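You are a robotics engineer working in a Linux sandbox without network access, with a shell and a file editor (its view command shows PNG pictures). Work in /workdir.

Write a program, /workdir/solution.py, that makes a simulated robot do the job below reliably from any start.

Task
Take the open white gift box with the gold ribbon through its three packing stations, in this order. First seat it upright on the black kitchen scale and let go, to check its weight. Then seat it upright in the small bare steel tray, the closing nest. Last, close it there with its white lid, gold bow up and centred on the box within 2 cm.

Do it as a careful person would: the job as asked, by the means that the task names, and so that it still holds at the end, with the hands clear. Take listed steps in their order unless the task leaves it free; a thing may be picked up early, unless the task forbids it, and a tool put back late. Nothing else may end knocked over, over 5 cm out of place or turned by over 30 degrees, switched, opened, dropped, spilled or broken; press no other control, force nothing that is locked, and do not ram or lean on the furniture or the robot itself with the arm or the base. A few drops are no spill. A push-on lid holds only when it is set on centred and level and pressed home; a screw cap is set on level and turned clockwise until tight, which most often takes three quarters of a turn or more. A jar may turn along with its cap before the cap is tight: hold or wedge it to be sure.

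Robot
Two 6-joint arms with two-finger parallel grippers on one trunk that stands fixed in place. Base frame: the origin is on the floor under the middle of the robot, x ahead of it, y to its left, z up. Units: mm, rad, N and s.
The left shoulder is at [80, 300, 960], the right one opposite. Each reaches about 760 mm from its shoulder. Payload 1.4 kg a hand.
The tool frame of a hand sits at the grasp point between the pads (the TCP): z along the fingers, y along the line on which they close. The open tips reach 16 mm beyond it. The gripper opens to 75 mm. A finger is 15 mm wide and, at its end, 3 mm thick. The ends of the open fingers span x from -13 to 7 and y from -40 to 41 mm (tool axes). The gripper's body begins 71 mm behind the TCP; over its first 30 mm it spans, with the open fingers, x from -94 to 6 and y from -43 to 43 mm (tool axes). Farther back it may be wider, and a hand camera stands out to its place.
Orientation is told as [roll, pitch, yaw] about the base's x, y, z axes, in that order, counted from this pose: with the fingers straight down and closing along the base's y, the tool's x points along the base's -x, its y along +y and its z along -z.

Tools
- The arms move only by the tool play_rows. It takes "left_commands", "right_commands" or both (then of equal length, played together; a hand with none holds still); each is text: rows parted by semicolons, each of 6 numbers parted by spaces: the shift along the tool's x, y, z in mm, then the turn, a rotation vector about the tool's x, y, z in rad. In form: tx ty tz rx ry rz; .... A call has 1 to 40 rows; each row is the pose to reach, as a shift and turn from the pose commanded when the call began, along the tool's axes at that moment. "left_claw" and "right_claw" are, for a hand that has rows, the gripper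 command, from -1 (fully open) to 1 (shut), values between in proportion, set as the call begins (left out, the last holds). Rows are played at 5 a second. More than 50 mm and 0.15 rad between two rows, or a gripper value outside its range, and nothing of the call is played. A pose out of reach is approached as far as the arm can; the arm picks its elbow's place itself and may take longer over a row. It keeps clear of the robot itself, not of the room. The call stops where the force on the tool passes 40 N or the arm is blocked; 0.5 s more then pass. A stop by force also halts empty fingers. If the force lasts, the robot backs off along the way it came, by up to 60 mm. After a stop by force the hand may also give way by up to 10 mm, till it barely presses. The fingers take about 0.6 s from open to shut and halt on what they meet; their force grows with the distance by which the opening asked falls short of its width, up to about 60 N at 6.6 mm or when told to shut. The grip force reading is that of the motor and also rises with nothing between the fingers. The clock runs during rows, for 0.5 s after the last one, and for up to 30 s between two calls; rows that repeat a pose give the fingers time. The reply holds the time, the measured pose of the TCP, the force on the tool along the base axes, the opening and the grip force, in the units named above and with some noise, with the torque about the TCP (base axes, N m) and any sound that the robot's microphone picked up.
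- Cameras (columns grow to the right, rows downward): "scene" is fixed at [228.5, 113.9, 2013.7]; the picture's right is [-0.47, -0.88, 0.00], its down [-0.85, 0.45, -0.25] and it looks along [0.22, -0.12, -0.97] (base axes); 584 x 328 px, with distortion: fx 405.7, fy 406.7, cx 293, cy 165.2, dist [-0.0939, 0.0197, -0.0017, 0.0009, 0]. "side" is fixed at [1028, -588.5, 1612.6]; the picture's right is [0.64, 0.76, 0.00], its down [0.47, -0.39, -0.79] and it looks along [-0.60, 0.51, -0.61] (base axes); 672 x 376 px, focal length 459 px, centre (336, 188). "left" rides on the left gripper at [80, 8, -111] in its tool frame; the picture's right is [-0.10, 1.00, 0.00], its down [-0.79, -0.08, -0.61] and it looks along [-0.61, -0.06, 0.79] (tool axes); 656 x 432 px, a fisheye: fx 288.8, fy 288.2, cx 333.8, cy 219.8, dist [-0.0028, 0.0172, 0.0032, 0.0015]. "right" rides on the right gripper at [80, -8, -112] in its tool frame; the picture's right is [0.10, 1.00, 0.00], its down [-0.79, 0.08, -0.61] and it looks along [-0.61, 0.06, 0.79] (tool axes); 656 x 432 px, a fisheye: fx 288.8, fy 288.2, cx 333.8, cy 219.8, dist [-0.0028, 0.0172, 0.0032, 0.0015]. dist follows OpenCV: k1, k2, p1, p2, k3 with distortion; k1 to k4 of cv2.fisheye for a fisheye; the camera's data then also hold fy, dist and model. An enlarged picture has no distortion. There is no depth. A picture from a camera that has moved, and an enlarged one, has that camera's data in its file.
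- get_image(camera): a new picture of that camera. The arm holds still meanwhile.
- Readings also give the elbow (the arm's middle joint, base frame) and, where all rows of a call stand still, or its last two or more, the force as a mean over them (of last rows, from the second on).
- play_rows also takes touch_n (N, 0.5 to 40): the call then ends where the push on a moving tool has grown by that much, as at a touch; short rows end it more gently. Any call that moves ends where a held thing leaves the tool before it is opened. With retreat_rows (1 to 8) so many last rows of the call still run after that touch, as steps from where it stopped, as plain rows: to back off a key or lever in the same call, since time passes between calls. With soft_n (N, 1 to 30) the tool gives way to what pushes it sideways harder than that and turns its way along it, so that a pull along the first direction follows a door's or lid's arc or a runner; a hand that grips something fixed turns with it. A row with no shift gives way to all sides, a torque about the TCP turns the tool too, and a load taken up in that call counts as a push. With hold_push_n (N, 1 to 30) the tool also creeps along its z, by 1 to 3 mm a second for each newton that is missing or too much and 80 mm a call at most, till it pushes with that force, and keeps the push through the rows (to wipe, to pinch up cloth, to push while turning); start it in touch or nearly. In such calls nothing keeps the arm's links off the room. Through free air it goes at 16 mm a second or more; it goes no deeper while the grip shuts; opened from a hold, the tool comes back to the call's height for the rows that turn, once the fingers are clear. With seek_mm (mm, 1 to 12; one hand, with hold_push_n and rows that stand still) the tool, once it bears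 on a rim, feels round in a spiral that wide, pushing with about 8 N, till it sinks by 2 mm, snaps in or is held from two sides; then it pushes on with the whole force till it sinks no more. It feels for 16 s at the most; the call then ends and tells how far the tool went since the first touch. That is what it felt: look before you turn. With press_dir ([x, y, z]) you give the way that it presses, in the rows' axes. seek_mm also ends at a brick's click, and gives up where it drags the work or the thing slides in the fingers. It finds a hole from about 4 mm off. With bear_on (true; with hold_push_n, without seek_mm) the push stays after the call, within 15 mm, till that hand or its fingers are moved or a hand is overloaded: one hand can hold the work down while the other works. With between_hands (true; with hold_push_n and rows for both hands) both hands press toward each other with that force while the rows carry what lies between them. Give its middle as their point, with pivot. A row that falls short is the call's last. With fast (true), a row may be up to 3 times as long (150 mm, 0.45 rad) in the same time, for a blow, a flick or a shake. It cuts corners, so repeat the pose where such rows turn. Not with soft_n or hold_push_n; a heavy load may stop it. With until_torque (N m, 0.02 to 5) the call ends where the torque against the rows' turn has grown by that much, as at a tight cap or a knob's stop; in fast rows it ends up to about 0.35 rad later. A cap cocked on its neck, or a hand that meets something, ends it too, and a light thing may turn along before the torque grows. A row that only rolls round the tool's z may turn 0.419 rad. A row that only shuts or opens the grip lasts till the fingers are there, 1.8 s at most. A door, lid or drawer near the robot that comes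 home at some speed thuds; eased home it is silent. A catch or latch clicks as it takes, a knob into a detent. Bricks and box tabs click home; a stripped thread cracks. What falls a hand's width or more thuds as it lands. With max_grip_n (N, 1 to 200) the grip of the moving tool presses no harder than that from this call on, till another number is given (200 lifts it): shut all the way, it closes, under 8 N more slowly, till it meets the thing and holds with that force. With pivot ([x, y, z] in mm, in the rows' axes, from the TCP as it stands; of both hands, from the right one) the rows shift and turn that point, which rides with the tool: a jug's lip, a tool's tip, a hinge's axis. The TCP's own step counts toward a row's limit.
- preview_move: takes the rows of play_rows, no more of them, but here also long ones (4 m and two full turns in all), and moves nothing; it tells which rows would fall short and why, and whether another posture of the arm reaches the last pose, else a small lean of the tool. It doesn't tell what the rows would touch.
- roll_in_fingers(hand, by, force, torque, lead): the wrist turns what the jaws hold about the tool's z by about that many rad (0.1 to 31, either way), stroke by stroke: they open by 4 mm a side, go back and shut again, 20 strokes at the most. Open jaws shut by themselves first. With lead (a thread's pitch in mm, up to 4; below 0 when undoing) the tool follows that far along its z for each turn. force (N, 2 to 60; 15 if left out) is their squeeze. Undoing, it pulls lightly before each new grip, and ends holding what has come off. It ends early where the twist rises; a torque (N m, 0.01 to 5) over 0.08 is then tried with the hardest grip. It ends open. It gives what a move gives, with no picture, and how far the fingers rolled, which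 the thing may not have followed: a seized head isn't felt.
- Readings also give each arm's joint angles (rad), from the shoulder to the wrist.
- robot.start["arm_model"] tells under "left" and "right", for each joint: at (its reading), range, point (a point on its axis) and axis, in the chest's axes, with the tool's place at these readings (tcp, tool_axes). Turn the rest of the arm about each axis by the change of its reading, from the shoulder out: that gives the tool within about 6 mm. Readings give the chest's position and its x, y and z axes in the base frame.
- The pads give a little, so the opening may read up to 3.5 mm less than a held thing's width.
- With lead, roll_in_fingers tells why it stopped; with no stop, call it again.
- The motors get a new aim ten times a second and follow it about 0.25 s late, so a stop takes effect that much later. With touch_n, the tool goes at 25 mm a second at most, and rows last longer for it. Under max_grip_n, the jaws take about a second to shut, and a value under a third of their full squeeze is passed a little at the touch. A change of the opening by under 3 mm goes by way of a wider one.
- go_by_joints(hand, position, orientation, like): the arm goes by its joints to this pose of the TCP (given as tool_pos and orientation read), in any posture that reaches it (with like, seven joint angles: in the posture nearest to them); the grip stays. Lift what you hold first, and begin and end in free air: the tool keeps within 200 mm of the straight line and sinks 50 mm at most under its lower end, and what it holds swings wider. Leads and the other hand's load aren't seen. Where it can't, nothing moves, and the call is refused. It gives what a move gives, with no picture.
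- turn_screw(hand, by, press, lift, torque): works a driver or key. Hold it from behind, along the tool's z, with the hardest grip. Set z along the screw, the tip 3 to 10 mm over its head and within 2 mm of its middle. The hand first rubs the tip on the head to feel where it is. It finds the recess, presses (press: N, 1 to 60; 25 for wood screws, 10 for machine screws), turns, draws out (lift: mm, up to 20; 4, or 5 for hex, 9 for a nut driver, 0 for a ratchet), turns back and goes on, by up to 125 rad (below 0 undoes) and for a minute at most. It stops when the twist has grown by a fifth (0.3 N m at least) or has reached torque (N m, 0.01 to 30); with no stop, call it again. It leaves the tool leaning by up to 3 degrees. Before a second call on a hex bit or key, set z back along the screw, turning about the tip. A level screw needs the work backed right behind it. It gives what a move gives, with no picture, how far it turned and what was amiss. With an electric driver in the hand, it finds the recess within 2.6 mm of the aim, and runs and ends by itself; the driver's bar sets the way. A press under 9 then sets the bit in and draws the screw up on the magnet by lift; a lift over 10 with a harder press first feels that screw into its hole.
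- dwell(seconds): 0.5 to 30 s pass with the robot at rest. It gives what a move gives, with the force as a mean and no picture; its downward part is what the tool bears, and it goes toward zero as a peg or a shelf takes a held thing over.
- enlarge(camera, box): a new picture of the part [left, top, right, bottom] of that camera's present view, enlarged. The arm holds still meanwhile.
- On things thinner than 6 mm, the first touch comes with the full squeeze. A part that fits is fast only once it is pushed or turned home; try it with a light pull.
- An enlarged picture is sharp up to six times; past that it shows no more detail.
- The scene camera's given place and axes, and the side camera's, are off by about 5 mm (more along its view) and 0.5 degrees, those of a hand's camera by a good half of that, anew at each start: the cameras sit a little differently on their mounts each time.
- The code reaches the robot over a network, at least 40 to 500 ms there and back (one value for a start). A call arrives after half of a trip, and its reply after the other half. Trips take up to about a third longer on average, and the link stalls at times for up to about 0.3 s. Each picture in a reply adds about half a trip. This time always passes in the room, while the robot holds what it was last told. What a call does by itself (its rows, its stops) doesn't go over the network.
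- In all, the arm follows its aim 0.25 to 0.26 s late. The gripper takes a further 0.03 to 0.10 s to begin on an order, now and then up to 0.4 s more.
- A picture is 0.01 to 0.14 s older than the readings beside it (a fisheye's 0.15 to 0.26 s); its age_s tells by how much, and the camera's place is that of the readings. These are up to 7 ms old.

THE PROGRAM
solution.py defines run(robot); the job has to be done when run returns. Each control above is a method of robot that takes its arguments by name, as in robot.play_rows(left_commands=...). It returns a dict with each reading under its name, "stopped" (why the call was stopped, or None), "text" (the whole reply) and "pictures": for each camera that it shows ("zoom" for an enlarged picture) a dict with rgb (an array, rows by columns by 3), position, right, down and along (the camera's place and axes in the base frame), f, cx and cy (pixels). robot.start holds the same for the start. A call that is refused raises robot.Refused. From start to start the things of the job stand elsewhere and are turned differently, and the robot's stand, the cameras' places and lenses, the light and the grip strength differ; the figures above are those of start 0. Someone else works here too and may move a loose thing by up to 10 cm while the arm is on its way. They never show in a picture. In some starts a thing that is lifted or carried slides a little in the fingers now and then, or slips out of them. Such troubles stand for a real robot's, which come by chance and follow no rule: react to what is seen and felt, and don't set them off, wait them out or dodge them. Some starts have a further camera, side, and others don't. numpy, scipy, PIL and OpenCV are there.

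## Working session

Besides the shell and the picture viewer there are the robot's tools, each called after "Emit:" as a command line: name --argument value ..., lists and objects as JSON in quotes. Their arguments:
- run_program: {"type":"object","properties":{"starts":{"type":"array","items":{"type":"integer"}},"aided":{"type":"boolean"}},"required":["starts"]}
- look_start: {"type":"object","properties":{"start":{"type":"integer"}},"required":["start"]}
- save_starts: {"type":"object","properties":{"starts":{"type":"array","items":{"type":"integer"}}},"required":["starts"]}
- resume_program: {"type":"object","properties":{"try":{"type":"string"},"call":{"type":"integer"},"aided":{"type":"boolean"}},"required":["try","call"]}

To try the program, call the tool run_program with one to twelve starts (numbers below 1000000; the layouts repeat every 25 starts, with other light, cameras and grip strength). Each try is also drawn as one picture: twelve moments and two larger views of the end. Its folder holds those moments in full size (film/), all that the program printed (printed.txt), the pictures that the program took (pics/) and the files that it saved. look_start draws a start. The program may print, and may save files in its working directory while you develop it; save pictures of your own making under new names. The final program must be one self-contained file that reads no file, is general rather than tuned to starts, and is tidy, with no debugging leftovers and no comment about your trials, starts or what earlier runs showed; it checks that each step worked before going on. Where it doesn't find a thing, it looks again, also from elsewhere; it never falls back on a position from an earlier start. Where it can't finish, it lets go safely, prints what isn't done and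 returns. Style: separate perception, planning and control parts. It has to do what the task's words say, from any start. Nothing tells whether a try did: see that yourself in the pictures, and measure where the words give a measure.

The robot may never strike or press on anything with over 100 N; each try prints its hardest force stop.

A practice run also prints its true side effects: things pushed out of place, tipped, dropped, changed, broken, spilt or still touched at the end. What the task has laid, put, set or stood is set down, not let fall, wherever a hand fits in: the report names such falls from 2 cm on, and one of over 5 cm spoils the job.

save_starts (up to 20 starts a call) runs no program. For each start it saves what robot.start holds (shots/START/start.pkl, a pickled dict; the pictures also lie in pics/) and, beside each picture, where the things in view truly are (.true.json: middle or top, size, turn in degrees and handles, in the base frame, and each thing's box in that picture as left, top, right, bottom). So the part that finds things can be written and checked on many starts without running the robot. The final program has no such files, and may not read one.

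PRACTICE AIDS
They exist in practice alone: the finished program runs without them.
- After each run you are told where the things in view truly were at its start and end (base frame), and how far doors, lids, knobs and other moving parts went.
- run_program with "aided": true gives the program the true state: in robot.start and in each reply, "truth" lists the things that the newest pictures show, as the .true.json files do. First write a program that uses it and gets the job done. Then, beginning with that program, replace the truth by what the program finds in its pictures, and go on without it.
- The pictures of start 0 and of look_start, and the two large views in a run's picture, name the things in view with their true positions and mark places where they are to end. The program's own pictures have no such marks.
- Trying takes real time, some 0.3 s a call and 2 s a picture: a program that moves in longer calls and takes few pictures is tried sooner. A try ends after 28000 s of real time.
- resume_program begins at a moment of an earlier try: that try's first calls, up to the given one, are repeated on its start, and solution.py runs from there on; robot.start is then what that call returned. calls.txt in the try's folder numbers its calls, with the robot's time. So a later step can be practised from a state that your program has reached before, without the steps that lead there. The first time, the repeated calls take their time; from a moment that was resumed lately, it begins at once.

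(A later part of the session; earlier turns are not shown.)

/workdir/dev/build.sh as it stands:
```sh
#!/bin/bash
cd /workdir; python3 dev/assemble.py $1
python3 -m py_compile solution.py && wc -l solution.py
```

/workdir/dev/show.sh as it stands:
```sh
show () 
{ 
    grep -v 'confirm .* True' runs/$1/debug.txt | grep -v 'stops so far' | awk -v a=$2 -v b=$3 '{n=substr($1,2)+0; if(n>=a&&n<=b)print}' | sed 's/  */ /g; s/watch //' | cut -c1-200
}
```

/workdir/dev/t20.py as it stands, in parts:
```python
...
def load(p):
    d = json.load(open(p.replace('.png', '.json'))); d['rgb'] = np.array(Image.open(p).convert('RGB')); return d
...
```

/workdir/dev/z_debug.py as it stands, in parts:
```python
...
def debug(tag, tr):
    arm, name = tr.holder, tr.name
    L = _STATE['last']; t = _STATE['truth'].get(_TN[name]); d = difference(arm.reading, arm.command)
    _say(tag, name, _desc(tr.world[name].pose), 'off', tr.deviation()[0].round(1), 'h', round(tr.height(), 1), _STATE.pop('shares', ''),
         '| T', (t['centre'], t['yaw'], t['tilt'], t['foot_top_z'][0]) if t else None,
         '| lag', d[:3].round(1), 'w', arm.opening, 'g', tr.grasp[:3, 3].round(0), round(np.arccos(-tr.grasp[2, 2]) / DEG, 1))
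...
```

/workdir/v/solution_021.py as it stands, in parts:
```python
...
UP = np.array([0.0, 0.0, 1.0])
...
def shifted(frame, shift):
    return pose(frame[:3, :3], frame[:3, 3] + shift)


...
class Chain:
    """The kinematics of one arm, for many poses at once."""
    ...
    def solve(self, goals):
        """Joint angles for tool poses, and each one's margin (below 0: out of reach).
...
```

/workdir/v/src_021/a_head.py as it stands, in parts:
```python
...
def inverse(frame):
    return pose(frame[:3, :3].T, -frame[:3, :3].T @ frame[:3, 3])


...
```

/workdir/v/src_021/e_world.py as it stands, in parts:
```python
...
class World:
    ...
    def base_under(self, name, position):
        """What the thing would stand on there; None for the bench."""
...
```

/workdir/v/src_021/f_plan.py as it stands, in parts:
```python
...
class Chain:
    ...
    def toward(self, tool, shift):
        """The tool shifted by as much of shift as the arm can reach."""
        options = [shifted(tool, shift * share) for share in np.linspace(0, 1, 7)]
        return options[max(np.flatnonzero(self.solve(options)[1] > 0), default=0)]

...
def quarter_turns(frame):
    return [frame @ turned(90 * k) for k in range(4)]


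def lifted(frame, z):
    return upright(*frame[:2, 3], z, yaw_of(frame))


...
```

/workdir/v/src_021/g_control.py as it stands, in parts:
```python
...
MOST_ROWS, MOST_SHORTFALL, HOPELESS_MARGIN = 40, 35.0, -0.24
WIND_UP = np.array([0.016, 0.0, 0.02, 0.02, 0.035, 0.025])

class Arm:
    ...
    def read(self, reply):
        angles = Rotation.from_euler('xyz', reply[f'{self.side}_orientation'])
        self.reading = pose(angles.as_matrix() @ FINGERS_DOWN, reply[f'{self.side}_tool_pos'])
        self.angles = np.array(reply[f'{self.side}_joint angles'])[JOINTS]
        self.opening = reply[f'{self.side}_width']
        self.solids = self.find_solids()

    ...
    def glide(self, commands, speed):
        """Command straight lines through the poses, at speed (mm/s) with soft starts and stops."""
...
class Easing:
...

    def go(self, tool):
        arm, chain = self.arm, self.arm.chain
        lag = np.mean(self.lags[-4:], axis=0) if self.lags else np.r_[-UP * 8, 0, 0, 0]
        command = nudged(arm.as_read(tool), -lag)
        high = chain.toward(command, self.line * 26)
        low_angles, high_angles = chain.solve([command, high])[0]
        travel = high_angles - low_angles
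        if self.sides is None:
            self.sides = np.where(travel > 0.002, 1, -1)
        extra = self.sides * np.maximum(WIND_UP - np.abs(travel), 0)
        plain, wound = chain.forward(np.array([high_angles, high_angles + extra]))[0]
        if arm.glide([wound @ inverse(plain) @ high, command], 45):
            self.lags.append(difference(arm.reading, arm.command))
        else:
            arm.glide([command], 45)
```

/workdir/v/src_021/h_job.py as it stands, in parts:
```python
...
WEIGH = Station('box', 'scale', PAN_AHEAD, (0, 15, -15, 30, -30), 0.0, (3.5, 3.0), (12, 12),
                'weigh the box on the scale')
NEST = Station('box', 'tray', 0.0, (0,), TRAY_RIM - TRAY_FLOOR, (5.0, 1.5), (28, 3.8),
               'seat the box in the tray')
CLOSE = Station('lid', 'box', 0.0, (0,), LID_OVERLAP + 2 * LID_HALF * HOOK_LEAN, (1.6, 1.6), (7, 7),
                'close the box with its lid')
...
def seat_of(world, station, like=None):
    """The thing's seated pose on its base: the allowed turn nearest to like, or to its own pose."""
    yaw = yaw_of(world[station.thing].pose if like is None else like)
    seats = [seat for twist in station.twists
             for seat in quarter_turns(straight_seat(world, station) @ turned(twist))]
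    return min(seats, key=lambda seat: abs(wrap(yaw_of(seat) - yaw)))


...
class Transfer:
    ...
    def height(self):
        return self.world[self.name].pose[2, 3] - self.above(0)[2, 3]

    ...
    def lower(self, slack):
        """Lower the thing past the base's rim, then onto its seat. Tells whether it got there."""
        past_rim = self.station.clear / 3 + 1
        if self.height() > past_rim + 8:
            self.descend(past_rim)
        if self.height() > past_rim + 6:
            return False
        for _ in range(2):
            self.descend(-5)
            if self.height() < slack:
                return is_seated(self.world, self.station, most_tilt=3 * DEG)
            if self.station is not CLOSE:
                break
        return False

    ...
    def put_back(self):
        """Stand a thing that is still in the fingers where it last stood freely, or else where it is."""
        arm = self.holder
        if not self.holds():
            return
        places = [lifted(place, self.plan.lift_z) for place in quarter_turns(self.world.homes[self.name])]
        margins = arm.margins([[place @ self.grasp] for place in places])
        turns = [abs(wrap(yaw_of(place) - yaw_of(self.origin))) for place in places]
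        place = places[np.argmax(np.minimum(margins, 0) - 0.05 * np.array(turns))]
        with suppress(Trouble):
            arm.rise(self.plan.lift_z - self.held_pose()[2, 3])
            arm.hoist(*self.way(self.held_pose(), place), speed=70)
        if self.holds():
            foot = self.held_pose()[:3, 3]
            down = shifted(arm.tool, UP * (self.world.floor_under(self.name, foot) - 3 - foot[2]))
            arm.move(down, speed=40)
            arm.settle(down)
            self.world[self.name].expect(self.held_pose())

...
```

```bash
cd /workdir; cat > dev/t22.py <<'EOF'
import sys, pickle, glob, re, os
sys.path.insert(0, '/workdir/v')
from solution_021 import *
np.set_printoptions(precision=3, suppress=True, linewidth=200)
start = pickle.load(open('shots/11/start.pkl', 'rb'))
chains = {s: Chain(start, s) for s in ('left', 'right')}
rows = []
for run in sorted(glob.glob('runs/01[567]_*') + glob.glob('runs/023_*')):
    plays = {p[0]: p for p in pickle.load(open(run + '/plays.pkl', 'rb'))}
    for line in open(run + '/debug.txt'):
        m = re.match(r'\[(\d+)\] watch (box|lid) .* off \[\s*([\d.]+)\s+([\d.]+)\s*\] h ([-\d.]+)', line)
        if not m: continue
        n, name, h = int(m[1]), m[2], float(m[5])
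        if n - 2 not in plays or float(m[3]) > 15 or float(m[4]) > 15: continue
        _, side, cmd, rd, ang, f = plays[n - 2]
        prev = plays.get(n - 5)
        if prev is None or abs(prev[2][2, 3] - cmd[2, 3]) > 9 or h < (35 if name == 'lid' else 8): continue
        (q, qh), mg = chains[side].solve([cmd, shifted(cmd, UP * 26)])
        rows.append((name == 'lid', q[2], *(qh - q)[1:4], *(ang - q)[1:4], rd[2, 3] - cmd[2, 3]))
rows = np.array(rows)
for lid in (0, 1):
    for lo, hi in ((0, .9), (.9, 1.1), (1.1, 1.4), (1.4, 1.8), (1.8, 3)):
        r = rows[(rows[:, 0] == lid) & (rows[:, 1] > lo) & (rows[:, 1] <= hi)]
        if len(r): print('lid' if lid else 'box', (lo, hi), len(r), 'travel', r[:, 2:5].mean(0), 'min|sh|', np.abs(r[:, 2]).min().round(3), 'qlag', r[:, 5:8].mean(0), 'sd', r[:, 5:8].std(0), 'lagz', r[:, 8].mean().round(1), r[:, 8].std().round(1))
EOF
python3 dev/t22.py
```

```text
box (0, 0.9) 7 travel [ 0.071 -0.238  0.167] min|sh| 0.051 qlag [0.003 0.015 0.012] sd [0.009 0.012 0.011] lagz -9.7 5.7
box (0.9, 1.1) 3 travel [ 0.025 -0.145  0.121] min|sh| 0.02 qlag [ 0.014 -0.006  0.023] sd [0.008 0.002 0.003] lagz -8.3 3.9
box (1.1, 1.4) 45 travel [ 0.012 -0.123  0.11 ] min|sh| 0.004 qlag [ 0.013 -0.003  0.019] sd [0.007 0.006 0.005] lagz -8.4 4.0
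box (1.4, 1.8) 3 travel [ 0.005 -0.11   0.105] min|sh| 0.002 qlag [ 0.007 -0.006  0.021] sd [0.006 0.003 0.003] lagz -4.0 3.9
box (1.8, 3) 1 travel [-0.015 -0.086  0.101] min|sh| 0.015 qlag [-0.001 -0.009  0.025] sd [0. 0. 0.] lagz -0.3 0.0
lid (1.1, 1.4) 24 travel [ 0.03  -0.146  0.116] min|sh| 0.022 qlag [-0.008 -0.006  0.015] sd [0.004 0.007 0.005] lagz 4.1 1.4
lid (1.4, 1.8) 30 travel [ 0.019 -0.127  0.108] min|sh| 0.006 qlag [-0.006 -0.004  0.012] sd [0.003 0.006 0.005] lagz 2.4 1.1
lid (1.8, 3) 17 travel [ 0.012 -0.115  0.103] min|sh| 0.0 qlag [-0.007 -0.003  0.013] sd [0.003 0.005 0.005] lagz 1.7 0.5
```

```bash
cd /workdir; python3 - <<'EOF'
def sub(path, old, new):
    s = open(path).read(); assert s.count(old) == 1, (path, old, s.count(old)); open(path, 'w').write(s.replace(old, new))
sub('src/g_control.py', """        high = chain.toward(command, self.line * 26)
        low_angles, high_angles = chain.solve([command, high])[0]
""", """        pace = self.pace(command)
        high = chain.toward(command, self.line * RUN_UP * pace)
        low_angles, high_angles = chain.solve([command, high])[0]
""")
sub('src/g_control.py', """        if arm.glide([wound @ inverse(plain) @ high, command], 45):
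""", """        if arm.glide([wound @ inverse(plain) @ high, command], 45 * pace):
""")
sub('src/g_control.py', """    def go(self, tool):
""", """    def pace(self, command):
        \"\"\"Near full stretch the elbow would race and overshoot: there the run-up is shorter and slower.\"\"\"
        low, high = self.arm.chain.solve([command, shifted(command, self.line * RUN_UP)])[0]
        return np.clip(0.15 / np.abs(high - low).max(), 0.5, 1)

    def go(self, tool):
""")
sub('src/g_control.py', "WIND_UP = np.array([0.016, 0.0, 0.02, 0.02, 0.035, 0.025])", "RUN_UP, WIND_UP = 26.0, np.array([0.016, 0.0, 0.02, 0.02, 0.035, 0.025])")
sub('src/h_job.py', """        if self.height() > past_rim + 6:
            return False
""", """        if self.station is CLOSE and self.height() > past_rim + 6:
            return False
""")
sub('src/h_job.py', """            if self.station is not CLOSE:
                break
""", """            if self.station is NEST and self.height() < self.station.clear + 3:
                break
""")
sub('src/h_job.py', """        places = [lifted(place, self.plan.lift_z) for place in quarter_turns(self.world.homes[self.name])]
""", """        home = self.world.homes[self.name]
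        if self.name == 'box' and self.world.base_under('box', home[:3, 3]) == 'scale':
            home = seat_of(self.world, WEIGH, home)
        places = [lifted(place, self.plan.lift_z) for place in quarter_turns(home)]
""")
EOF
dev/build.sh; grep -n "homes" src/*.py
```

```text
1827 solution.py
src/e_world.py:42:        self.things, self.close_ups, self.homes = {}, {}, {}
src/e_world.py:165:            self.homes[name] = self.stood(name, best.frame)
src/h_job.py:261:        home = self.world.homes[self.name]
```

Emit:
run_program --starts '[211,236,261,214]' --aided true

```text
start 211: the program ran to its end; ended at 196 s after 165 calls; force stops 0; side effects: none; picture: runs/024_start211/film.png
truly, at the start (base frame, mm): gift box middle [565.0, 399.0, 958.0], turned -23.0 degrees; kitchen scale pan top [628.0, 150.0, 928.0], turned -90.0 degrees; drip tray top [587.0, -68.0, 912.0], turned -177.0 degrees; box lid middle [604.0, -253.0, 936.0], turned -52.0 degrees; kitchen scale tare button middle [524.0, 95.0, 929.0], slid to -0.0 (shut 0.0, open 2.0); kitchen scale middle [610.0, 150.0, 919.0], turned -90.0 degrees; label drawer middle [637.0, 180.0, 829.0], slid to 0.0 (shut 0.0, open 300.0); drip tray middle [587.0, -65.0, 915.0], turned -177.0 degrees; tool drawer middle [637.0, -580.0, 829.0], slid to 0.0 (shut 0.0, open 300.0)
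truly, at the end (base frame, mm): gift box middle [592.0, -64.0, 962.0], turned -87.0 degrees; kitchen scale pan top [628.0, 150.0, 928.0], turned -90.0 degrees; drip tray top [587.0, -68.0, 912.0], turned -177.0 degrees; box lid middle [592.0, -63.0, 1011.0], turned 3.0 degrees
truly, parts that move: kitchen scale tare button slides from 0 (shut) to 2 (open) mm: -0 at the start, -0 to -0 on the way, -0 at the end; label drawer slides from 0 (shut) to 300 (open) mm: 0 at the start, 0 to 0 on the way, 0 at the end; tool drawer slides from 0 (shut) to 300 (open) mm: 0 at the start, 0 to 0 on the way, 0 at the end; thermometer key slides from 0 (shut) to 2 (open) mm: -0 at the start, -0 to -0 on the way, -0 at the end

start 236: the program ran to its end; ended at 222 s after 146 calls; force stops 0; side effects: scale was pushed out of place; picture: runs/024_start236/film.png
truly, at the start (base frame, mm): gift box middle [565.0, 399.0, 958.0], turned -23.0 degrees; kitchen scale pan top [628.0, 150.0, 928.0], turned -90.0 degrees; drip tray top [587.0, -68.0, 912.0], turned -177.0 degrees; box lid middle [604.0, -253.0, 936.0], turned -52.0 degrees; kitchen scale tare button middle [524.0, 95.0, 929.0], slid to -0.0 (shut 0.0, open 2.0); kitchen scale middle [610.0, 150.0, 919.0], turned -90.0 degrees; label drawer middle [637.0, 180.0, 829.0], slid to 0.0 (shut 0.0, open 300.0); drip tray middle [587.0, -65.0, 915.0], turned -177.0 degrees; tool drawer middle [637.0, -580.0, 829.0], slid to 0.0 (shut 0.0, open 300.0)
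truly, at the end (base frame, mm): gift box middle [634.0, 91.0, 976.0], turned -94.0 degrees; kitchen scale pan top [633.0, 92.0, 928.0], turned -94.0 degrees; drip tray top [587.0, -68.0, 912.0], turned -177.0 degrees; box lid middle [604.0, -253.0, 936.0], turned -52.0 degrees
truly, parts that move: kitchen scale tare button slides from 0 (shut) to 2 (open) mm: -0 at the start, -0 to -0 on the way, -0 at the end; label drawer slides from 0 (shut) to 300 (open) mm: 0 at the start, 0 to 0 on the way, 0 at the end; tool drawer slides from 0 (shut) to 300 (open) mm: 0 at the start, 0 to 0 on the way, 0 at the end; thermometer key slides from 0 (shut) to 2 (open) mm: -0 at the start, -0 to -0 on the way, -0 at the end; wick drawer slides from 0 (shut) to 300 (open) mm: 0 at the start, 0 to 0 on the way, 0 at the end
Trouble: the scale is not where it was.
Trouble: the arms cannot take the box to the tray.
Trouble: the arms cannot take the box to the tray.
Trouble: the arms cannot take the box to the tray.
Trouble: the arms cannot take the box to the tray.
Trouble: the arms cannot take the box to the tray.
Trouble: the arms cannot take the box to the tray.
Trouble: the arms cannot take the box to the tray.
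Trouble: the arms cannot take the box to the tray.
Trouble: the arms cannot take the box to the tray.
Trouble: the arms cannot take the box to the tray.
Trouble: the arms cannot take the box to the tray.
Not done: seat the box in the tray; close the box with its lid.

start 261: the program ran to its end; ended at 224 s after 158 calls; force stops 0; side effects: none; picture: runs/024_start261/film.png
truly, at the start (base frame, mm): gift box middle [565.0, 399.0, 958.0], turned -23.0 degrees; kitchen scale pan top [628.0, 150.0, 928.0], turned -90.0 degrees; drip tray top [587.0, -68.0, 912.0], turned -177.0 degrees; box lid middle [604.0, -253.0, 936.0], turned -52.0 degrees; kitchen scale tare button middle [524.0, 95.0, 929.0], slid to -0.0 (shut 0.0, open 2.0); kitchen scale middle [610.0, 150.0, 919.0], turned -90.0 degrees; label drawer middle [637.0, 180.0, 829.0], slid to 0.0 (shut 0.0, open 300.0); drip tray middle [587.0, -65.0, 915.0], turned -177.0 degrees; tool drawer middle [637.0, -580.0, 829.0], slid to 0.0 (shut 0.0, open 300.0)
truly, at the end (base frame, mm): gift box middle [592.0, -62.0, 962.0], turned -87.0 degrees; kitchen scale pan top [628.0, 150.0, 928.0], turned -90.0 degrees; drip tray top [587.0, -66.0, 912.0], turned -177.0 degrees; box lid middle [592.0, -63.0, 1011.0], turned 3.0 degrees
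truly, parts that move: kitchen scale tare button slides from 0 (shut) to 2 (open) mm: -0 at the start, -0 to -0 on the way, -0 at the end; label drawer slides from 0 (shut) to 300 (open) mm: 0 at the start, 0 to 0 on the way, 0 at the end; tool drawer slides from 0 (shut) to 300 (open) mm: 0 at the start, 0 to 0 on the way, 0 at the end; thermometer key slides from 0 (shut) to 2 (open) mm: -0 at the start, -0 to -0 on the way, -0 at the end

start 214: the program ran to its end; ended at 213 s after 148 calls; force stops 0; side effects: none; picture: runs/024_start214/film.png
truly, at the start (base frame, mm): gift box middle [524.0, 152.0, 958.0], turned -44.0 degrees; kitchen scale pan top [628.0, -50.0, 928.0], turned -90.0 degrees; drip tray top [563.0, -274.0, 912.0], turned -12.0 degrees; box lid middle [565.0, -485.0, 936.0], turned 16.0 degrees; drip tray middle [562.0, -277.0, 915.0], turned -12.0 degrees; kitchen scale tare button middle [524.0, -105.0, 929.0], slid to -0.0 (shut 0.0, open 2.0); thermometer key middle [750.0, 362.0, 924.0], slid to -0.0 (shut 0.0, open 2.0); probe thermometer middle [750.0, 460.0, 917.0], turned -90.0 degrees; kitchen scale middle [610.0, -50.0, 919.0], turned -90.0 degrees; label drawer middle [637.0, -20.0, 829.0], slid to 0.0 (shut 0.0, open 300.0); wick drawer middle [637.0, 670.0, 829.0], slid to 0.0 (shut 0.0, open 300.0)
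truly, at the end (base frame, mm): gift box middle [567.0, -277.0, 962.0], turned -13.0 degrees; kitchen scale pan top [628.0, -50.0, 928.0], turned -90.0 degrees; drip tray top [563.0, -274.0, 912.0], turned -13.0 degrees; box lid middle [568.0, -277.0, 1011.0], turned -13.0 degrees; drip tray middle [562.0, -277.0, 915.0], turned -13.0 degrees
truly, parts that move: kitchen scale tare button slides from 0 (shut) to 2 (open) mm: -0 at the start, -0 to -0 on the way, -0 at the end; thermometer key slides from 0 (shut) to 2 (open) mm: -0 at the start, -0 to -0 on the way, -0 at the end; label drawer slides from 0 (shut) to 300 (open) mm: 0 at the start, 0 to 0 on the way, 0 at the end; wick drawer slides from 0 (shut) to 300 (open) mm: 0 at the start, 0 to 0 on the way, 0 at the end; tool drawer slides from 0 (shut) to 300 (open) mm: 0 at the start, 0 to 0 on the way, 0 at the end
```

```bash
cd /workdir; . dev/show.sh; show 024_start236 19 112 | sed 's/ w 2\.[0-9] / /' | cut -c1-185 | head -30; sed -n '26,48p' runs/024_start236/calls.txt | cut -c1-28 | paste - - - - - -
```

```text
[19] orient right True tries 1 [1. 1. 0.78 0. ]x0 shift [ -1.9 -11.8 -4.7] twist [-0.6 1.4 -3.6]
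[21] sight left box True tries 1 [0.98 0.8 0.81 0.29]x0 shift [-12.2 2.3 18.4] twist [-3.5 -3.6 2.4]
[23] sight left box True tries 1 [0.89]x0 shift [-12.2 0.8 17.6] twist [-4.2 -4. 1.9]
[24] moved? box 207 0.98
[26] sight left box True tries 1 [0.89]x0 shift [-14.6 3.1 17.6] twist [-5. -5.1 0.3]
[27] moved? box 197 0.97
[28] at grasp box [563.7 388.9 910. ] y66.8 l[-0. -0.] off [ 93.4 278.8] h -18.0 | T ([565.0, 399.0, 958.0], -23.0, 0, 910.0) | lag [-1.4 -0. 3. ] w 75.0 g [64. 0. 70.] 55.0
[29] gripped box [563.7 388.9 910. ] y66.8 l[-0. -0.] off [ 93.4 278.8] h -18.0 | T ([562.0, 398.0, 959.0], -25.0, 0, 910.0) | lag [-0.1 -0.5 3.3] g [65. -1. 70.] 55.4
[33] box [560.1 386.7 966.7] y66.7 l[-0.5 2.3] off [ 97.8 276.4] h 38.7 [0.85 0.49 1. 0.98]x0 | T ([554.0, 396.0, 1015.0], -25.0, 1, 965.0) | lag [-2.1 -1.6 -8. ] g [65. -1. 70.] 55.4
[50] TROUBLE the scale is not where it was [0.95 0.97 0.51 0.51]x0
[53] confirm scale False 0.3 fits 2 [617.1 140.6 910. ] y-4.2 l[0. 0.]
[60] orient right True tries 1 [0.98 0.79 0.71 0. ]x0 shift [ -1.5 -12.3 -5. ] twist [-0.8 1.2 -3.6]
[62] sight left box True tries 18 [0.7 0. 0. 0. 0.96]x8 shift [ -7.4 -10.1 -4.8] twist [ 2.8 -1.3 -6.4]
[64] sight left box True tries 9 [0.69]x0 shift [ -8.5 -14.8 2.8] twist [ 2.1 -3.7 -6.9]
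[65] moved? box 166 0.97
[67] sight left box True tries 9 [0.62]x0 shift [ -9.9 -12.1 5.5] twist [ 2. -4.5 -6.9]
[68] moved? box 148 0.99
[74] at grasp box [560.2 386.8 910. ] y64.9 l[0. 0.] off [196.3 399.9] h -18.0 | T ([562.0, 397.0, 958.0], -25.0, 0, 910.0) | lag [ 0.3 -1.1 0.6] w 75.0 g [ 0. 64. 77.] 60.0
[75] gripped box [560.2 386.8 910. ] y64.9 l[0. 0.] off [196.3 399.9] h -18.0 | T ([563.0, 396.0, 959.0], -25.0, 0, 910.0) | lag [ 0. -0.1 1.4] g [ 0. 63. 80.] 60.1
[78] box [555.7 386.3 960.4] y64.6 l[0.2 1.6] off [201.4 398.7] h 32.4 [0.98 0.87 0.91 0.99]x0 | T ([558.0, 396.0, 1008.0], -25.0, 2, 957.0) | lag [-3.4 -0.2 -4.5] g [ 1. 65. 81.] 60.1
[82] box [626.2 96.6 951.8] y-4.7 l[ 5.4 -1.8] off [ 6.6 12.5] h 23.8 [0.97 0.94 0.78 0.98]x0 | T ([626.0, 100.0, 1001.0], -94.0, 5, 945.0) | lag [-3.3 3. -8. ] g [ 5. 63. 75.] 57.3
[85] box [632.3 83.8 946.9] y-5.3 l[ 0. -0.6] off [1.3 0.8] h 18.9 [1. 0.95 0.79 1. ]x0 | T ([633.0, 92.0, 996.0], -95.0, 0, 947.0) | lag [-2.5 3.2 -2.6] g [ 5. 63. 76.] 57.4
[88] box [632.4 84.2 938.2] y-4.6 l[ 0.1 -0.3] off [0.8 0.4] h 10.2 [1. 0.95 0.76 1. ]x0 | T ([634.0, 92.0, 988.0], -94.0, 0, 939.0) | lag [-3. 3.1 -3.1] g [ 5. 63. 76.] 57.4
[91] box [631.3 83.9 929.8] y-4.6 l[ 0.2 -0.1] off [0.4 0.1] h 1.8 [1. 0.97 0.75 0.98]x0 | T ([633.0, 92.0, 979.0], -94.0, 0, 930.0) | lag [-3.4 2.8 -2.5] g [ 5. 63. 75.] 57.1
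[94] box [632.7 83.4 927.5] y-4.6 l[ 0.1 -0.4] off [1.2 0.6] h -0.5 [1. 0.97 0.77 0.98]x0 | T ([634.0, 91.0, 977.0], -94.0, 0, 928.0) | lag [-3.3 2.5 1.9] g [ 5. 63. 75.] 57.1
[101] done box [632.6 83.6 926.9] y-4.6 l[ 0.3 -0.3] off [1.2 0.1] h -1.1 [1. 0.98 0.92 0.96]x0 | T ([634.0, 91.0, 976.0], -94.0, 0, 928.0) | lag [-0.7 0.3 -2. ] w 75.0 g [ 5. 63. 75.] 
[106] TROUBLE the arms cannot take the box to the tray 
[110] TROUBLE the arms cannot take the box to the tray 
26 45.1 s get_image	27 45.9 s enlarge	28 47.5 s play_rows	29 52.5 s play_rows	30 54.5 s play_rows	31 55.7 s play_rows
32 56.1 s enlarge	33 56.8 s enlarge	34 64.7 s play_rows	35 66.7 s play_rows	36 67.2 s enlarge	37 67.8 s enlarge
38 74.6 s play_rows	39 77.0 s play_rows	40 78.2 s play_rows	41 79.5 s play_rows	42 80.6 s play_rows	43 81.8 s play_rows
44 82.9 s play_rows	45 84.2 s play_rows	46 86.0 s play_rows	47 88.4 s play_rows	48 90.6 s play_rows	
```

```bash
cd /workdir; ls runs/024_start236; ls runs/024_start236/film; cat runs/024_start236/calls.txt | head -70
```

```text
calls.txt
debug.txt
film
film.png
fit_006.jpg
fit_008.jpg
fit_010.jpg
fit_012.jpg
fit_013.jpg
fit_014.jpg
fit_015.jpg
fit_016.jpg
fit_019.jpg
fit_021.jpg
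fit_023.jpg
fit_026.jpg
fit_032.jpg
fit_033.jpg
fit_036.jpg
fit_037.jpg
fit_052.jpg
fit_053.jpg
fit_055.jpg
fit_056.jpg
fit_057.jpg
fit_060.jpg
fit_062.jpg
fit_064.jpg
fit_067.jpg
fit_077.jpg
fit_078.jpg
fit_081.jpg
fit_082.jpg
fit_084.jpg
fit_085.jpg
fit_087.jpg
fit_088.jpg
fit_090.jpg
fit_091.jpg
fit_093.jpg
fit_094.jpg
fit_100.jpg
fit_101.jpg
fit_103.jpg
fit_104.jpg
fit_105.jpg
fit_106.jpg
fit_107.jpg
fit_108.jpg
fit_109.jpg
fit_110.jpg
fit_111.jpg
fit_112.jpg
fit_113.jpg
fit_114.jpg
fit_115.jpg
fit_116.jpg
fit_117.jpg
fit_118.jpg
fit_119.jpg
fit_120.jpg
fit_121.jpg
fit_122.jpg
fit_123.jpg
fit_124.jpg
fit_125.jpg
fit_126.jpg
fit_127.jpg
fit_128.jpg
fit_129.jpg
fit_130.jpg
fit_131.jpg
fit_132.jpg
fit_133.jpg
fit_134.jpg
fit_135.jpg
fit_136.jpg
fit_137.jpg
fit_138.jpg
fit_139.jpg
fit_140.jpg
fit_141.jpg
fit_142.jpg
fit_143.jpg
fit_144.jpg
fit_145.jpg
fit_146.jpg
fits.pkl
pics
plays.pkl
printed.txt
solution.py
tracks.pkl
00_0s.png
01_13s.png
02_25s.png
03_38s.png
04_65s.png
05_86s.png
06_102s.png
07_124s.png
08_150s.png
09_169s.png
10_199s.png
11_222s.png
1 2.6 s play_rows
2 4.8 s play_rows
3 7.6 s play_rows
4 9.8 s play_rows
5 10.3 s get_image
6 12.6 s enlarge
7 13.3 s get_image
8 15.4 s enlarge
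9 16.3 s get_image
10 18.6 s enlarge
11 19.4 s get_image
12 22.6 s enlarge
13 23.8 s enlarge
14 24.6 s enlarge
15 25.3 s enlarge
16 26.3 s enlarge
17 31.6 s play_rows
18 33.0 s play_rows
19 33.4 s get_image
20 37.6 s play_rows
21 38.1 s get_image
22 40.8 s play_rows
23 41.3 s get_image
24 42.0 s enlarge
25 44.7 s play_rows
26 45.1 s get_image
27 45.9 s enlarge
28 47.5 s play_rows
29 52.5 s play_rows
30 54.5 s play_rows
31 55.7 s play_rows
32 56.1 s enlarge
33 56.8 s enlarge
34 64.7 s play_rows
35 66.7 s play_rows
36 67.2 s enlarge
37 67.8 s enlarge
38 74.6 s play_rows
39 77.0 s play_rows
40 78.2 s play_rows
41 79.5 s play_rows
42 80.6 s play_rows
43 81.8 s play_rows
44 82.9 s play_rows
45 84.2 s play_rows
46 86.0 s play_rows
47 88.4 s play_rows
48 90.6 s play_rows
49 92.1 s play_rows
50 95.5 s play_rows
51 100.0 s play_rows
52 100.4 s enlarge
53 101.2 s enlarge
54 102.0 s get_image
55 103.9 s enlarge
56 104.6 s enlarge
57 105.5 s enlarge
58 110.5 s play_rows
59 111.9 s play_rows
60 112.3 s get_image
61 116.3 s play_rows
62 116.7 s get_image
63 122.1 s play_rows
64 122.6 s get_image
65 123.9 s enlarge
66 126.5 s play_rows
67 126.9 s get_image
68 128.1 s enlarge
69 129.9 s play_rows
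70 131.1 s play_rows
```

```bash
cd /workdir; wc -l src/*.py; cat src/h_job.py
```

```text
   86 src/a_head.py
  329 src/b_percept.py
  104 src/c_find.py
   65 src/d_solids.py
  325 src/e_world.py
  247 src/f_plan.py
  185 src/g_control.py
  382 src/h_job.py
 1723 total


# ================================================================ the job

# ahead: the seat's offset along the base's x; twists: the turns (degrees) that the thing may have
# on it; clear: the height above the seat at which the thing clears the base's top; aim and fair: the
# misplacement (along and across the base) allowed before lowering and at the end.
Station = namedtuple('Station', 'thing base ahead twists clear aim fair words')
WEIGH = Station('box', 'scale', PAN_AHEAD, (0, 15, -15, 30, -30), 0.0, (3.5, 3.0), (12, 12),
                'weigh the box on the scale')
NEST = Station('box', 'tray', 0.0, (0,), TRAY_RIM - TRAY_FLOOR, (5.0, 1.5), (28, 3.8),
               'seat the box in the tray')
CLOSE = Station('lid', 'box', 0.0, (0,), LID_OVERLAP + 2 * LID_HALF * HOOK_LEAN, (1.6, 1.6), (7, 7),
                'close the box with its lid')

HELD_OPENING = {'box': (1.2, 6.0), 'lid': (6.0, 40.0)}
GRIP_FORCE = 40
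TRAVEL_GAP, HOVER_GAP = 34.0, 8.0
HOOKS = ((1, 1), (1, 1), (0.6, 0.6), (1, -1), (-1, 1), (0.75, 0.75))
MOST_TROUBLES = 12


def straight_seat(world, station):
    return world[station.base].pose @ upright(station.ahead, 0, SUPPORTS[station.thing][station.base], 0)


def seat_of(world, station, like=None):
    """The thing's seated pose on its base: the allowed turn nearest to like, or to its own pose."""
    yaw = yaw_of(world[station.thing].pose if like is None else like)
    seats = [seat for twist in station.twists
             for seat in quarter_turns(straight_seat(world, station) @ turned(twist))]
    return min(seats, key=lambda seat: abs(wrap(yaw_of(seat) - yaw)))


def misplacement(world, station, goal):
    """How far the corners of the thing's foot lie off the goal, along and across the base."""
    corners = [BOX_HALF * (SIDES[k] + SIDES[k - 1]) for k in range(4)]
    off = carry_points(world[station.thing].pose, corners) - carry_points(goal, corners)
    return np.abs(off @ world[station.base].pose[:3, :2]).max(axis=0)


def is_seated(world, station, most_tilt=LEVEL, leeway=0):
    frame, seat = world[station.thing].pose, seat_of(world, station)
    return np.all(misplacement(world, station, seat) - leeway < station.fair) \
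        and frame[2, 3] - seat[2, 3] < 7 and tilt_of(frame) < most_tilt


class Watcher:
    """An arm whose camera watches a station from the side, out of the way of the busy solids."""

    def __init__(self, world, station, arm, busy):
        self.world, self.station, self.arm = world, station, arm
        seat = seat_of(world, station)
        self.lookout = plan_lookout(arm.chain, arm.mount, np.r_[seat[:2, 3], BENCH_Z + 65], busy,
                                    world.solids() + thing_solids(station.thing, seat),
                                    world.scene.pose[:3, 3])

    def post(self):
        self.arm.move(self.lookout, speed=150)
        self.arm.grip(OPEN, 2)
        if not self.world.orient(self.arm):
            raise Trouble(f'the {self.arm.side} hand does not see the things where they were')

    def watch(self, guess, reach_mm, may_be_hidden=False):
        name, base = self.station.thing, self.station.base
        thing_seen, base_seen = self.world.track(name, guess, base, self.arm, reach_mm)
        if not base_seen:
            raise Trouble(f'the {base} is not where it was')
        if not thing_seen and not may_be_hidden:
            raise Trouble(f'the {name} is not where it should be')


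class Transfer:
    """One thing taken to its seat: one arm carries it while the other watches."""

    def __init__(self, world, station):
        self.world, self.station, self.name = world, station, station.thing
        start, seat = world[self.name].pose, straight_seat(world, station)
        others = world.solids(but=[self.name])
        lowest = max(start[2, 3], seat[2, 3] + station.clear, BENCH_Z + SCALE_TOP) + TRAVEL_GAP
        lift_z = travel_height(self.name, start, seat_of(world, station), lowest, others)
        for self.plan in plan_moves(world.arms.values(), self.name, start, seat, station.twists,
                                    lift_z, others):
            self.holder, self.grasp, self.corner = self.plan.arm, self.plan.grasp, self.plan.corner
            self.origin = start @ self.plan.skew
            other_arm = next(arm for arm in world.arms.values() if arm is not self.holder)
            self.watcher = Watcher(world, station, other_arm, self.swept_solids())
            if self.watcher.lookout is not None:
                break
        else:
            raise Trouble(f'the arms cannot take the {self.name} to the {station.base}')
        self.easing = Easing(self.holder, difference(self.above(station.clear + 1),
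                                                     self.above(station.clear))[:3])
        self.reaching = False

    def run(self):
        try:
            self.watcher.post()
            self.pick()
            self.carry()
            self.set_down()
        except Trouble:
            self.put_back()
            raise
        finally:
            self.let_go()
        self.watcher.watch(self.world[self.name].pose, 8)
        debug('done', self)
        if not is_seated(self.world, self.station):
            raise Trouble(f'the {self.name} does not sit right on the {self.station.base}')

    # ---- where things are

    def above(self, height):
        return over_seat(seat_of(self.world, self.station, self.plan.goal), self.corner, height)

    def height(self):
        return self.world[self.name].pose[2, 3] - self.above(0)[2, 3]

    def entry(self):
        return self.above(self.plan.lift_z - self.above(0)[2, 3])

    def held_pose(self):
        return self.holder.tool @ inverse(self.grasp)

    def way(self, start, end):
        """Tool poses that carry the thing at its travel height from over start to end."""
        start = lifted(start, self.plan.lift_z)
        return [frame @ self.grasp for frame in (start, *between(start, end, 3))]

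    def swept_solids(self):
        chain = self.holder.chain
        tools = self.way(self.origin, self.entry()) + [backed(self.origin @ self.grasp, 110, 25)]
        return [solid for tool, angles in zip(tools, chain.solve(tools)[0])
                for solid in hand_solids(tool) + chain.link_solids(angles)]

    def deviation(self):
        """How far the thing is off its way down: sideways at its corners, and in lean."""
        goal = self.above(self.height())
        lean = tilt_of(inverse(goal) @ self.world[self.name].pose)
        return misplacement(self.world, self.station, goal), lean

    # ---- checks

    def check_sight(self, doubt=None):
        if not self.world.sight(self.holder, self.name, doubt):
            raise Trouble(f'the {self.holder.side} hand does not see the {self.name} where it was')
        if doubt and self.world.has_moved(self.name):
            raise Trouble(f'the {self.name} has been moved')

    def check_reach(self, start):
        frames = start, lifted(start, self.plan.lift_z), self.entry(), self.above(0)
        if self.holder.margins([[frame @ self.grasp for frame in frames]])[0] < -0.1:
            raise Trouble(f'with this grip the {self.station.base} is out of reach')

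    def holds(self):
        low, high = HELD_OPENING[self.name]
        return self.holder.claw == SHUT and low < self.holder.opening < high

    def check_grip(self):
        if not self.holds():
            raise Trouble(f'the {self.name} is not in the fingers')

    def watch_held(self, reach_mm, may_be_hidden=False):
        """See where the held thing is, and from that how it now sits in the fingers."""
        self.check_grip()
        self.watcher.watch(self.held_pose(), reach_mm, may_be_hidden)
        self.grasp = inverse(self.world[self.name].pose) @ self.holder.tool
        debug('watch', self)

    # ---- steps

    def pick(self):
        """Close in on the thing in three stages, looking after each, and grip it."""
        world, arm = self.world, self.holder
        far = backed(self.origin @ self.grasp, 110, 25)
        arm.move(arm.chain.raised(far, BENCH_Z + 190), far, speed=130)
        self.check_sight()
        self.origin = world[self.name].pose @ self.plan.skew
        self.check_reach(self.origin)
        goal = self.origin @ self.grasp
        self.reaching = True
        arm.hoist(backed(goal, 55, 10), speed=80)
        self.check_sight((5, 1.5 * DEG))
        arm.hoist(shifted(goal, UP * 2), speed=50)
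        self.check_sight((3, 1 * DEG))
        arm.settle(goal)
        debug('at grasp', self)
        self.grasp = inverse(self.origin) @ arm.tool
        arm.grip(SHUT, 7, max_grip_n=GRIP_FORCE)
        debug('gripped', self)
        self.check_grip()

    def carry(self):
        """Lift the thing, see how it hangs, and take it to a place high over its seat."""
        self.holder.rise(self.plan.lift_z - self.origin[2, 3] + 100 * np.sin(tilt_of(self.origin)))
        self.watch_held(14, may_be_hidden=True)
        if self.station is CLOSE and not is_seated(self.world, NEST, leeway=1.5):
            raise Trouble('the box is no longer seated in the tray')
        self.check_reach(self.held_pose())
        self.holder.hoist(*self.way(self.held_pose(), self.entry()), speed=80)
        self.check_grip()
        self.easing.go(self.above(self.station.clear + TRAVEL_GAP - 10) @ self.grasp)
        self.watch_held(14)

    def align(self):
        """Bring the thing onto its way down, just clear of the base; each try widens the aim a little."""
        for tries in range(10):
            off, lean = self.deviation()
            low = self.height() < self.station.clear + HOVER_GAP + 8
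            if low and max(*(off / self.station.aim), lean / (1.2 * DEG)) < 1 + 0.1 * tries:
                return
            gap = HOVER_GAP + 6 * (off.max() > 7 or lean > 3 * DEG)
            self.easing.go(self.above(self.station.clear + gap) @ self.grasp)
            self.watch_held(6)
        raise Trouble(f'the {self.name} cannot be lined up with the {self.station.base}')

    def descend(self, aim):
        before = self.height()
        heights = np.linspace(before, aim, int(abs(before - aim) / 3) + 2)[1:]
        self.holder.follow([self.above(height) @ self.grasp for height in heights])
        self.watch_held(6)

    def lower(self, slack):
        """Lower the thing past the base's rim, then onto its seat. Tells whether it got there."""
        past_rim = self.station.clear / 3 + 1
        if self.height() > past_rim + 8:
            self.descend(past_rim)
        if self.station is CLOSE and self.height() > past_rim + 6:
            return False
        for _ in range(2):
            self.descend(-5)
            if self.height() < slack:
                return is_seated(self.world, self.station, most_tilt=3 * DEG)
            if self.station is NEST and self.height() < self.station.clear + 3:
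                break
        return False

    def set_down(self):
        """Line up and lower; a thing that catches on the rim is lifted and tried a little differently."""
        hover = self.station.clear + HOVER_GAP
        for tries, hook in enumerate(HOOKS):
            self.corner = self.plan.corner * (*hook, 0)
            if min(hook) < 0 and self.holder.margins([[self.above(hover) @ self.grasp]])[0] < 0.03:
                self.corner = self.plan.corner
            if tries:
                self.holder.rise(hover - self.height())
                self.watch_held(10)
                self.easing.go(self.above(hover + 3) @ self.grasp)
                self.watch_held(8)
            self.align()
            if self.lower(slack=5 + tries):
                return
        raise Trouble(f'the {self.name} does not go down onto the {self.station.base}')

    def put_back(self):
        """Stand a thing that is still in the fingers where it last stood freely, or else where it is."""
        arm = self.holder
        if not self.holds():
            return
        home = self.world.homes[self.name]
        if self.name == 'box' and self.world.base_under('box', home[:3, 3]) == 'scale':
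            home = seat_of(self.world, WEIGH, home)
        places = [lifted(place, self.plan.lift_z) for place in quarter_turns(home)]
        margins = arm.margins([[place @ self.grasp] for place in places])
        turns = [abs(wrap(yaw_of(place) - yaw_of(self.origin))) for place in places]
        place = places[np.argmax(np.minimum(margins, 0) - 0.05 * np.array(turns))]
        with suppress(Trouble):
            arm.rise(self.plan.lift_z - self.held_pose()[2, 3])
            arm.hoist(*self.way(self.held_pose(), place), speed=70)
        if self.holds():
            foot = self.held_pose()[:3, 3]
            down = shifted(arm.tool, UP * (self.world.floor_under(self.name, foot) - 3 - foot[2]))
            arm.move(down, speed=40)
            arm.settle(down)
            self.world[self.name].expect(self.held_pose())

    def let_go(self):
        arm = self.holder
        if arm.claw == SHUT:
            with suppress(Trouble):
                arm.relax()
            arm.grip(AJAR, 5)
            arm.claw = OPEN
        if self.reaching:
            away = difference(backed(arm.tool, 50, 30), arm.tool)[:3]
            arm.glide([arm.chain.toward(arm.reading, away)], 60)
        arm.rest()


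class Job:
    def __init__(self, robot):
        self.arms = {side: Arm(robot, side) for side in ('left', 'right')}
        self.world = World(robot, self.arms)
        self.other_cameras = [name for name in robot.start['pictures'] if name == 'side']
        self.undone = [WEIGH, NEST, CLOSE]

    def rest(self):
        for arm in self.arms.values():
            arm.rest()

    def find(self, name):
        """Look for a thing from above, and failing that from the side and with each hand."""
        world = self.world
        if world.look_for(name) or any(world.look_for(name, world.picture(camera))
                                       for camera in self.other_cameras):
            return
        for arm in self.arms.values():
            for tool in arm.chain.search_poses():
                arm.move(tool, speed=150)
                view = world.picture(arm.side)
                arm.rest()
                if world.look_for(name, view):
                    return
        raise Trouble(f'the {name} is not to be seen')

    def survey(self):
        for name in ('scale', 'tray', 'box', 'lid'):
            self.find(name)
        self.world.calibrate()

    def box_is_covered(self):
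        return self.world['lid'].pose[2, 3] > BENCH_Z + BOX_HEIGHT / 2

    def look_again(self, station):
        """Bring the bench up to date for a station; a box under its lid keeps its last place."""
        self.find(station.thing)
        if not (station is CLOSE and self.box_is_covered()):
            self.find(station.base)
        for name in KINDS:
            if name not in (station.thing, station.base):
                self.world.look_for(name)

    def inspect(self, station):
        """Look from the side at a thing that seems to be seated already."""
        for arm, other in (self.arms.values(), reversed(self.arms.values())):
            watcher = Watcher(self.world, station, arm, other.solids)
            if watcher.lookout is not None:
                watcher.post()
                watcher.watch(self.world[station.thing].pose, 10)
                arm.rest()
                return

    def is_done(self, station):
        """Whether the thing is seated; under its lid, the box's own place is known less closely."""
        return is_seated(self.world, station) \
            and (station is not CLOSE or is_seated(self.world, NEST, leeway=5))

    def advance(self):
        station = self.undone[0]
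        self.look_again(station)
        if station is CLOSE and not is_seated(self.world, NEST) and not self.box_is_covered():
            self.undone.insert(0, NEST)
            raise Trouble('the box is no longer seated in the tray')
        if self.is_done(station):
            self.inspect(station)
        if not self.is_done(station):
            Transfer(self.world, station).run()
        self.rest()
        if self.is_done(station):
            self.undone.pop(0)
        else:
            raise Trouble('the closed box does not sit right in the tray')

    def run(self):
        troubles = 0
        while self.undone and troubles < MOST_TROUBLES:
            try:
                self.rest()
                if not self.world.calibrated:
                    self.survey()
                self.advance()
            except Trouble as trouble:
                troubles += 1
                print(f'Trouble: {trouble}.')
                debug_say(trouble)
        if self.undone:
            print('Not done: ' + '; '.join(station.words for station in self.undone) + '.')


def run(robot):
    Job(robot).run()
```

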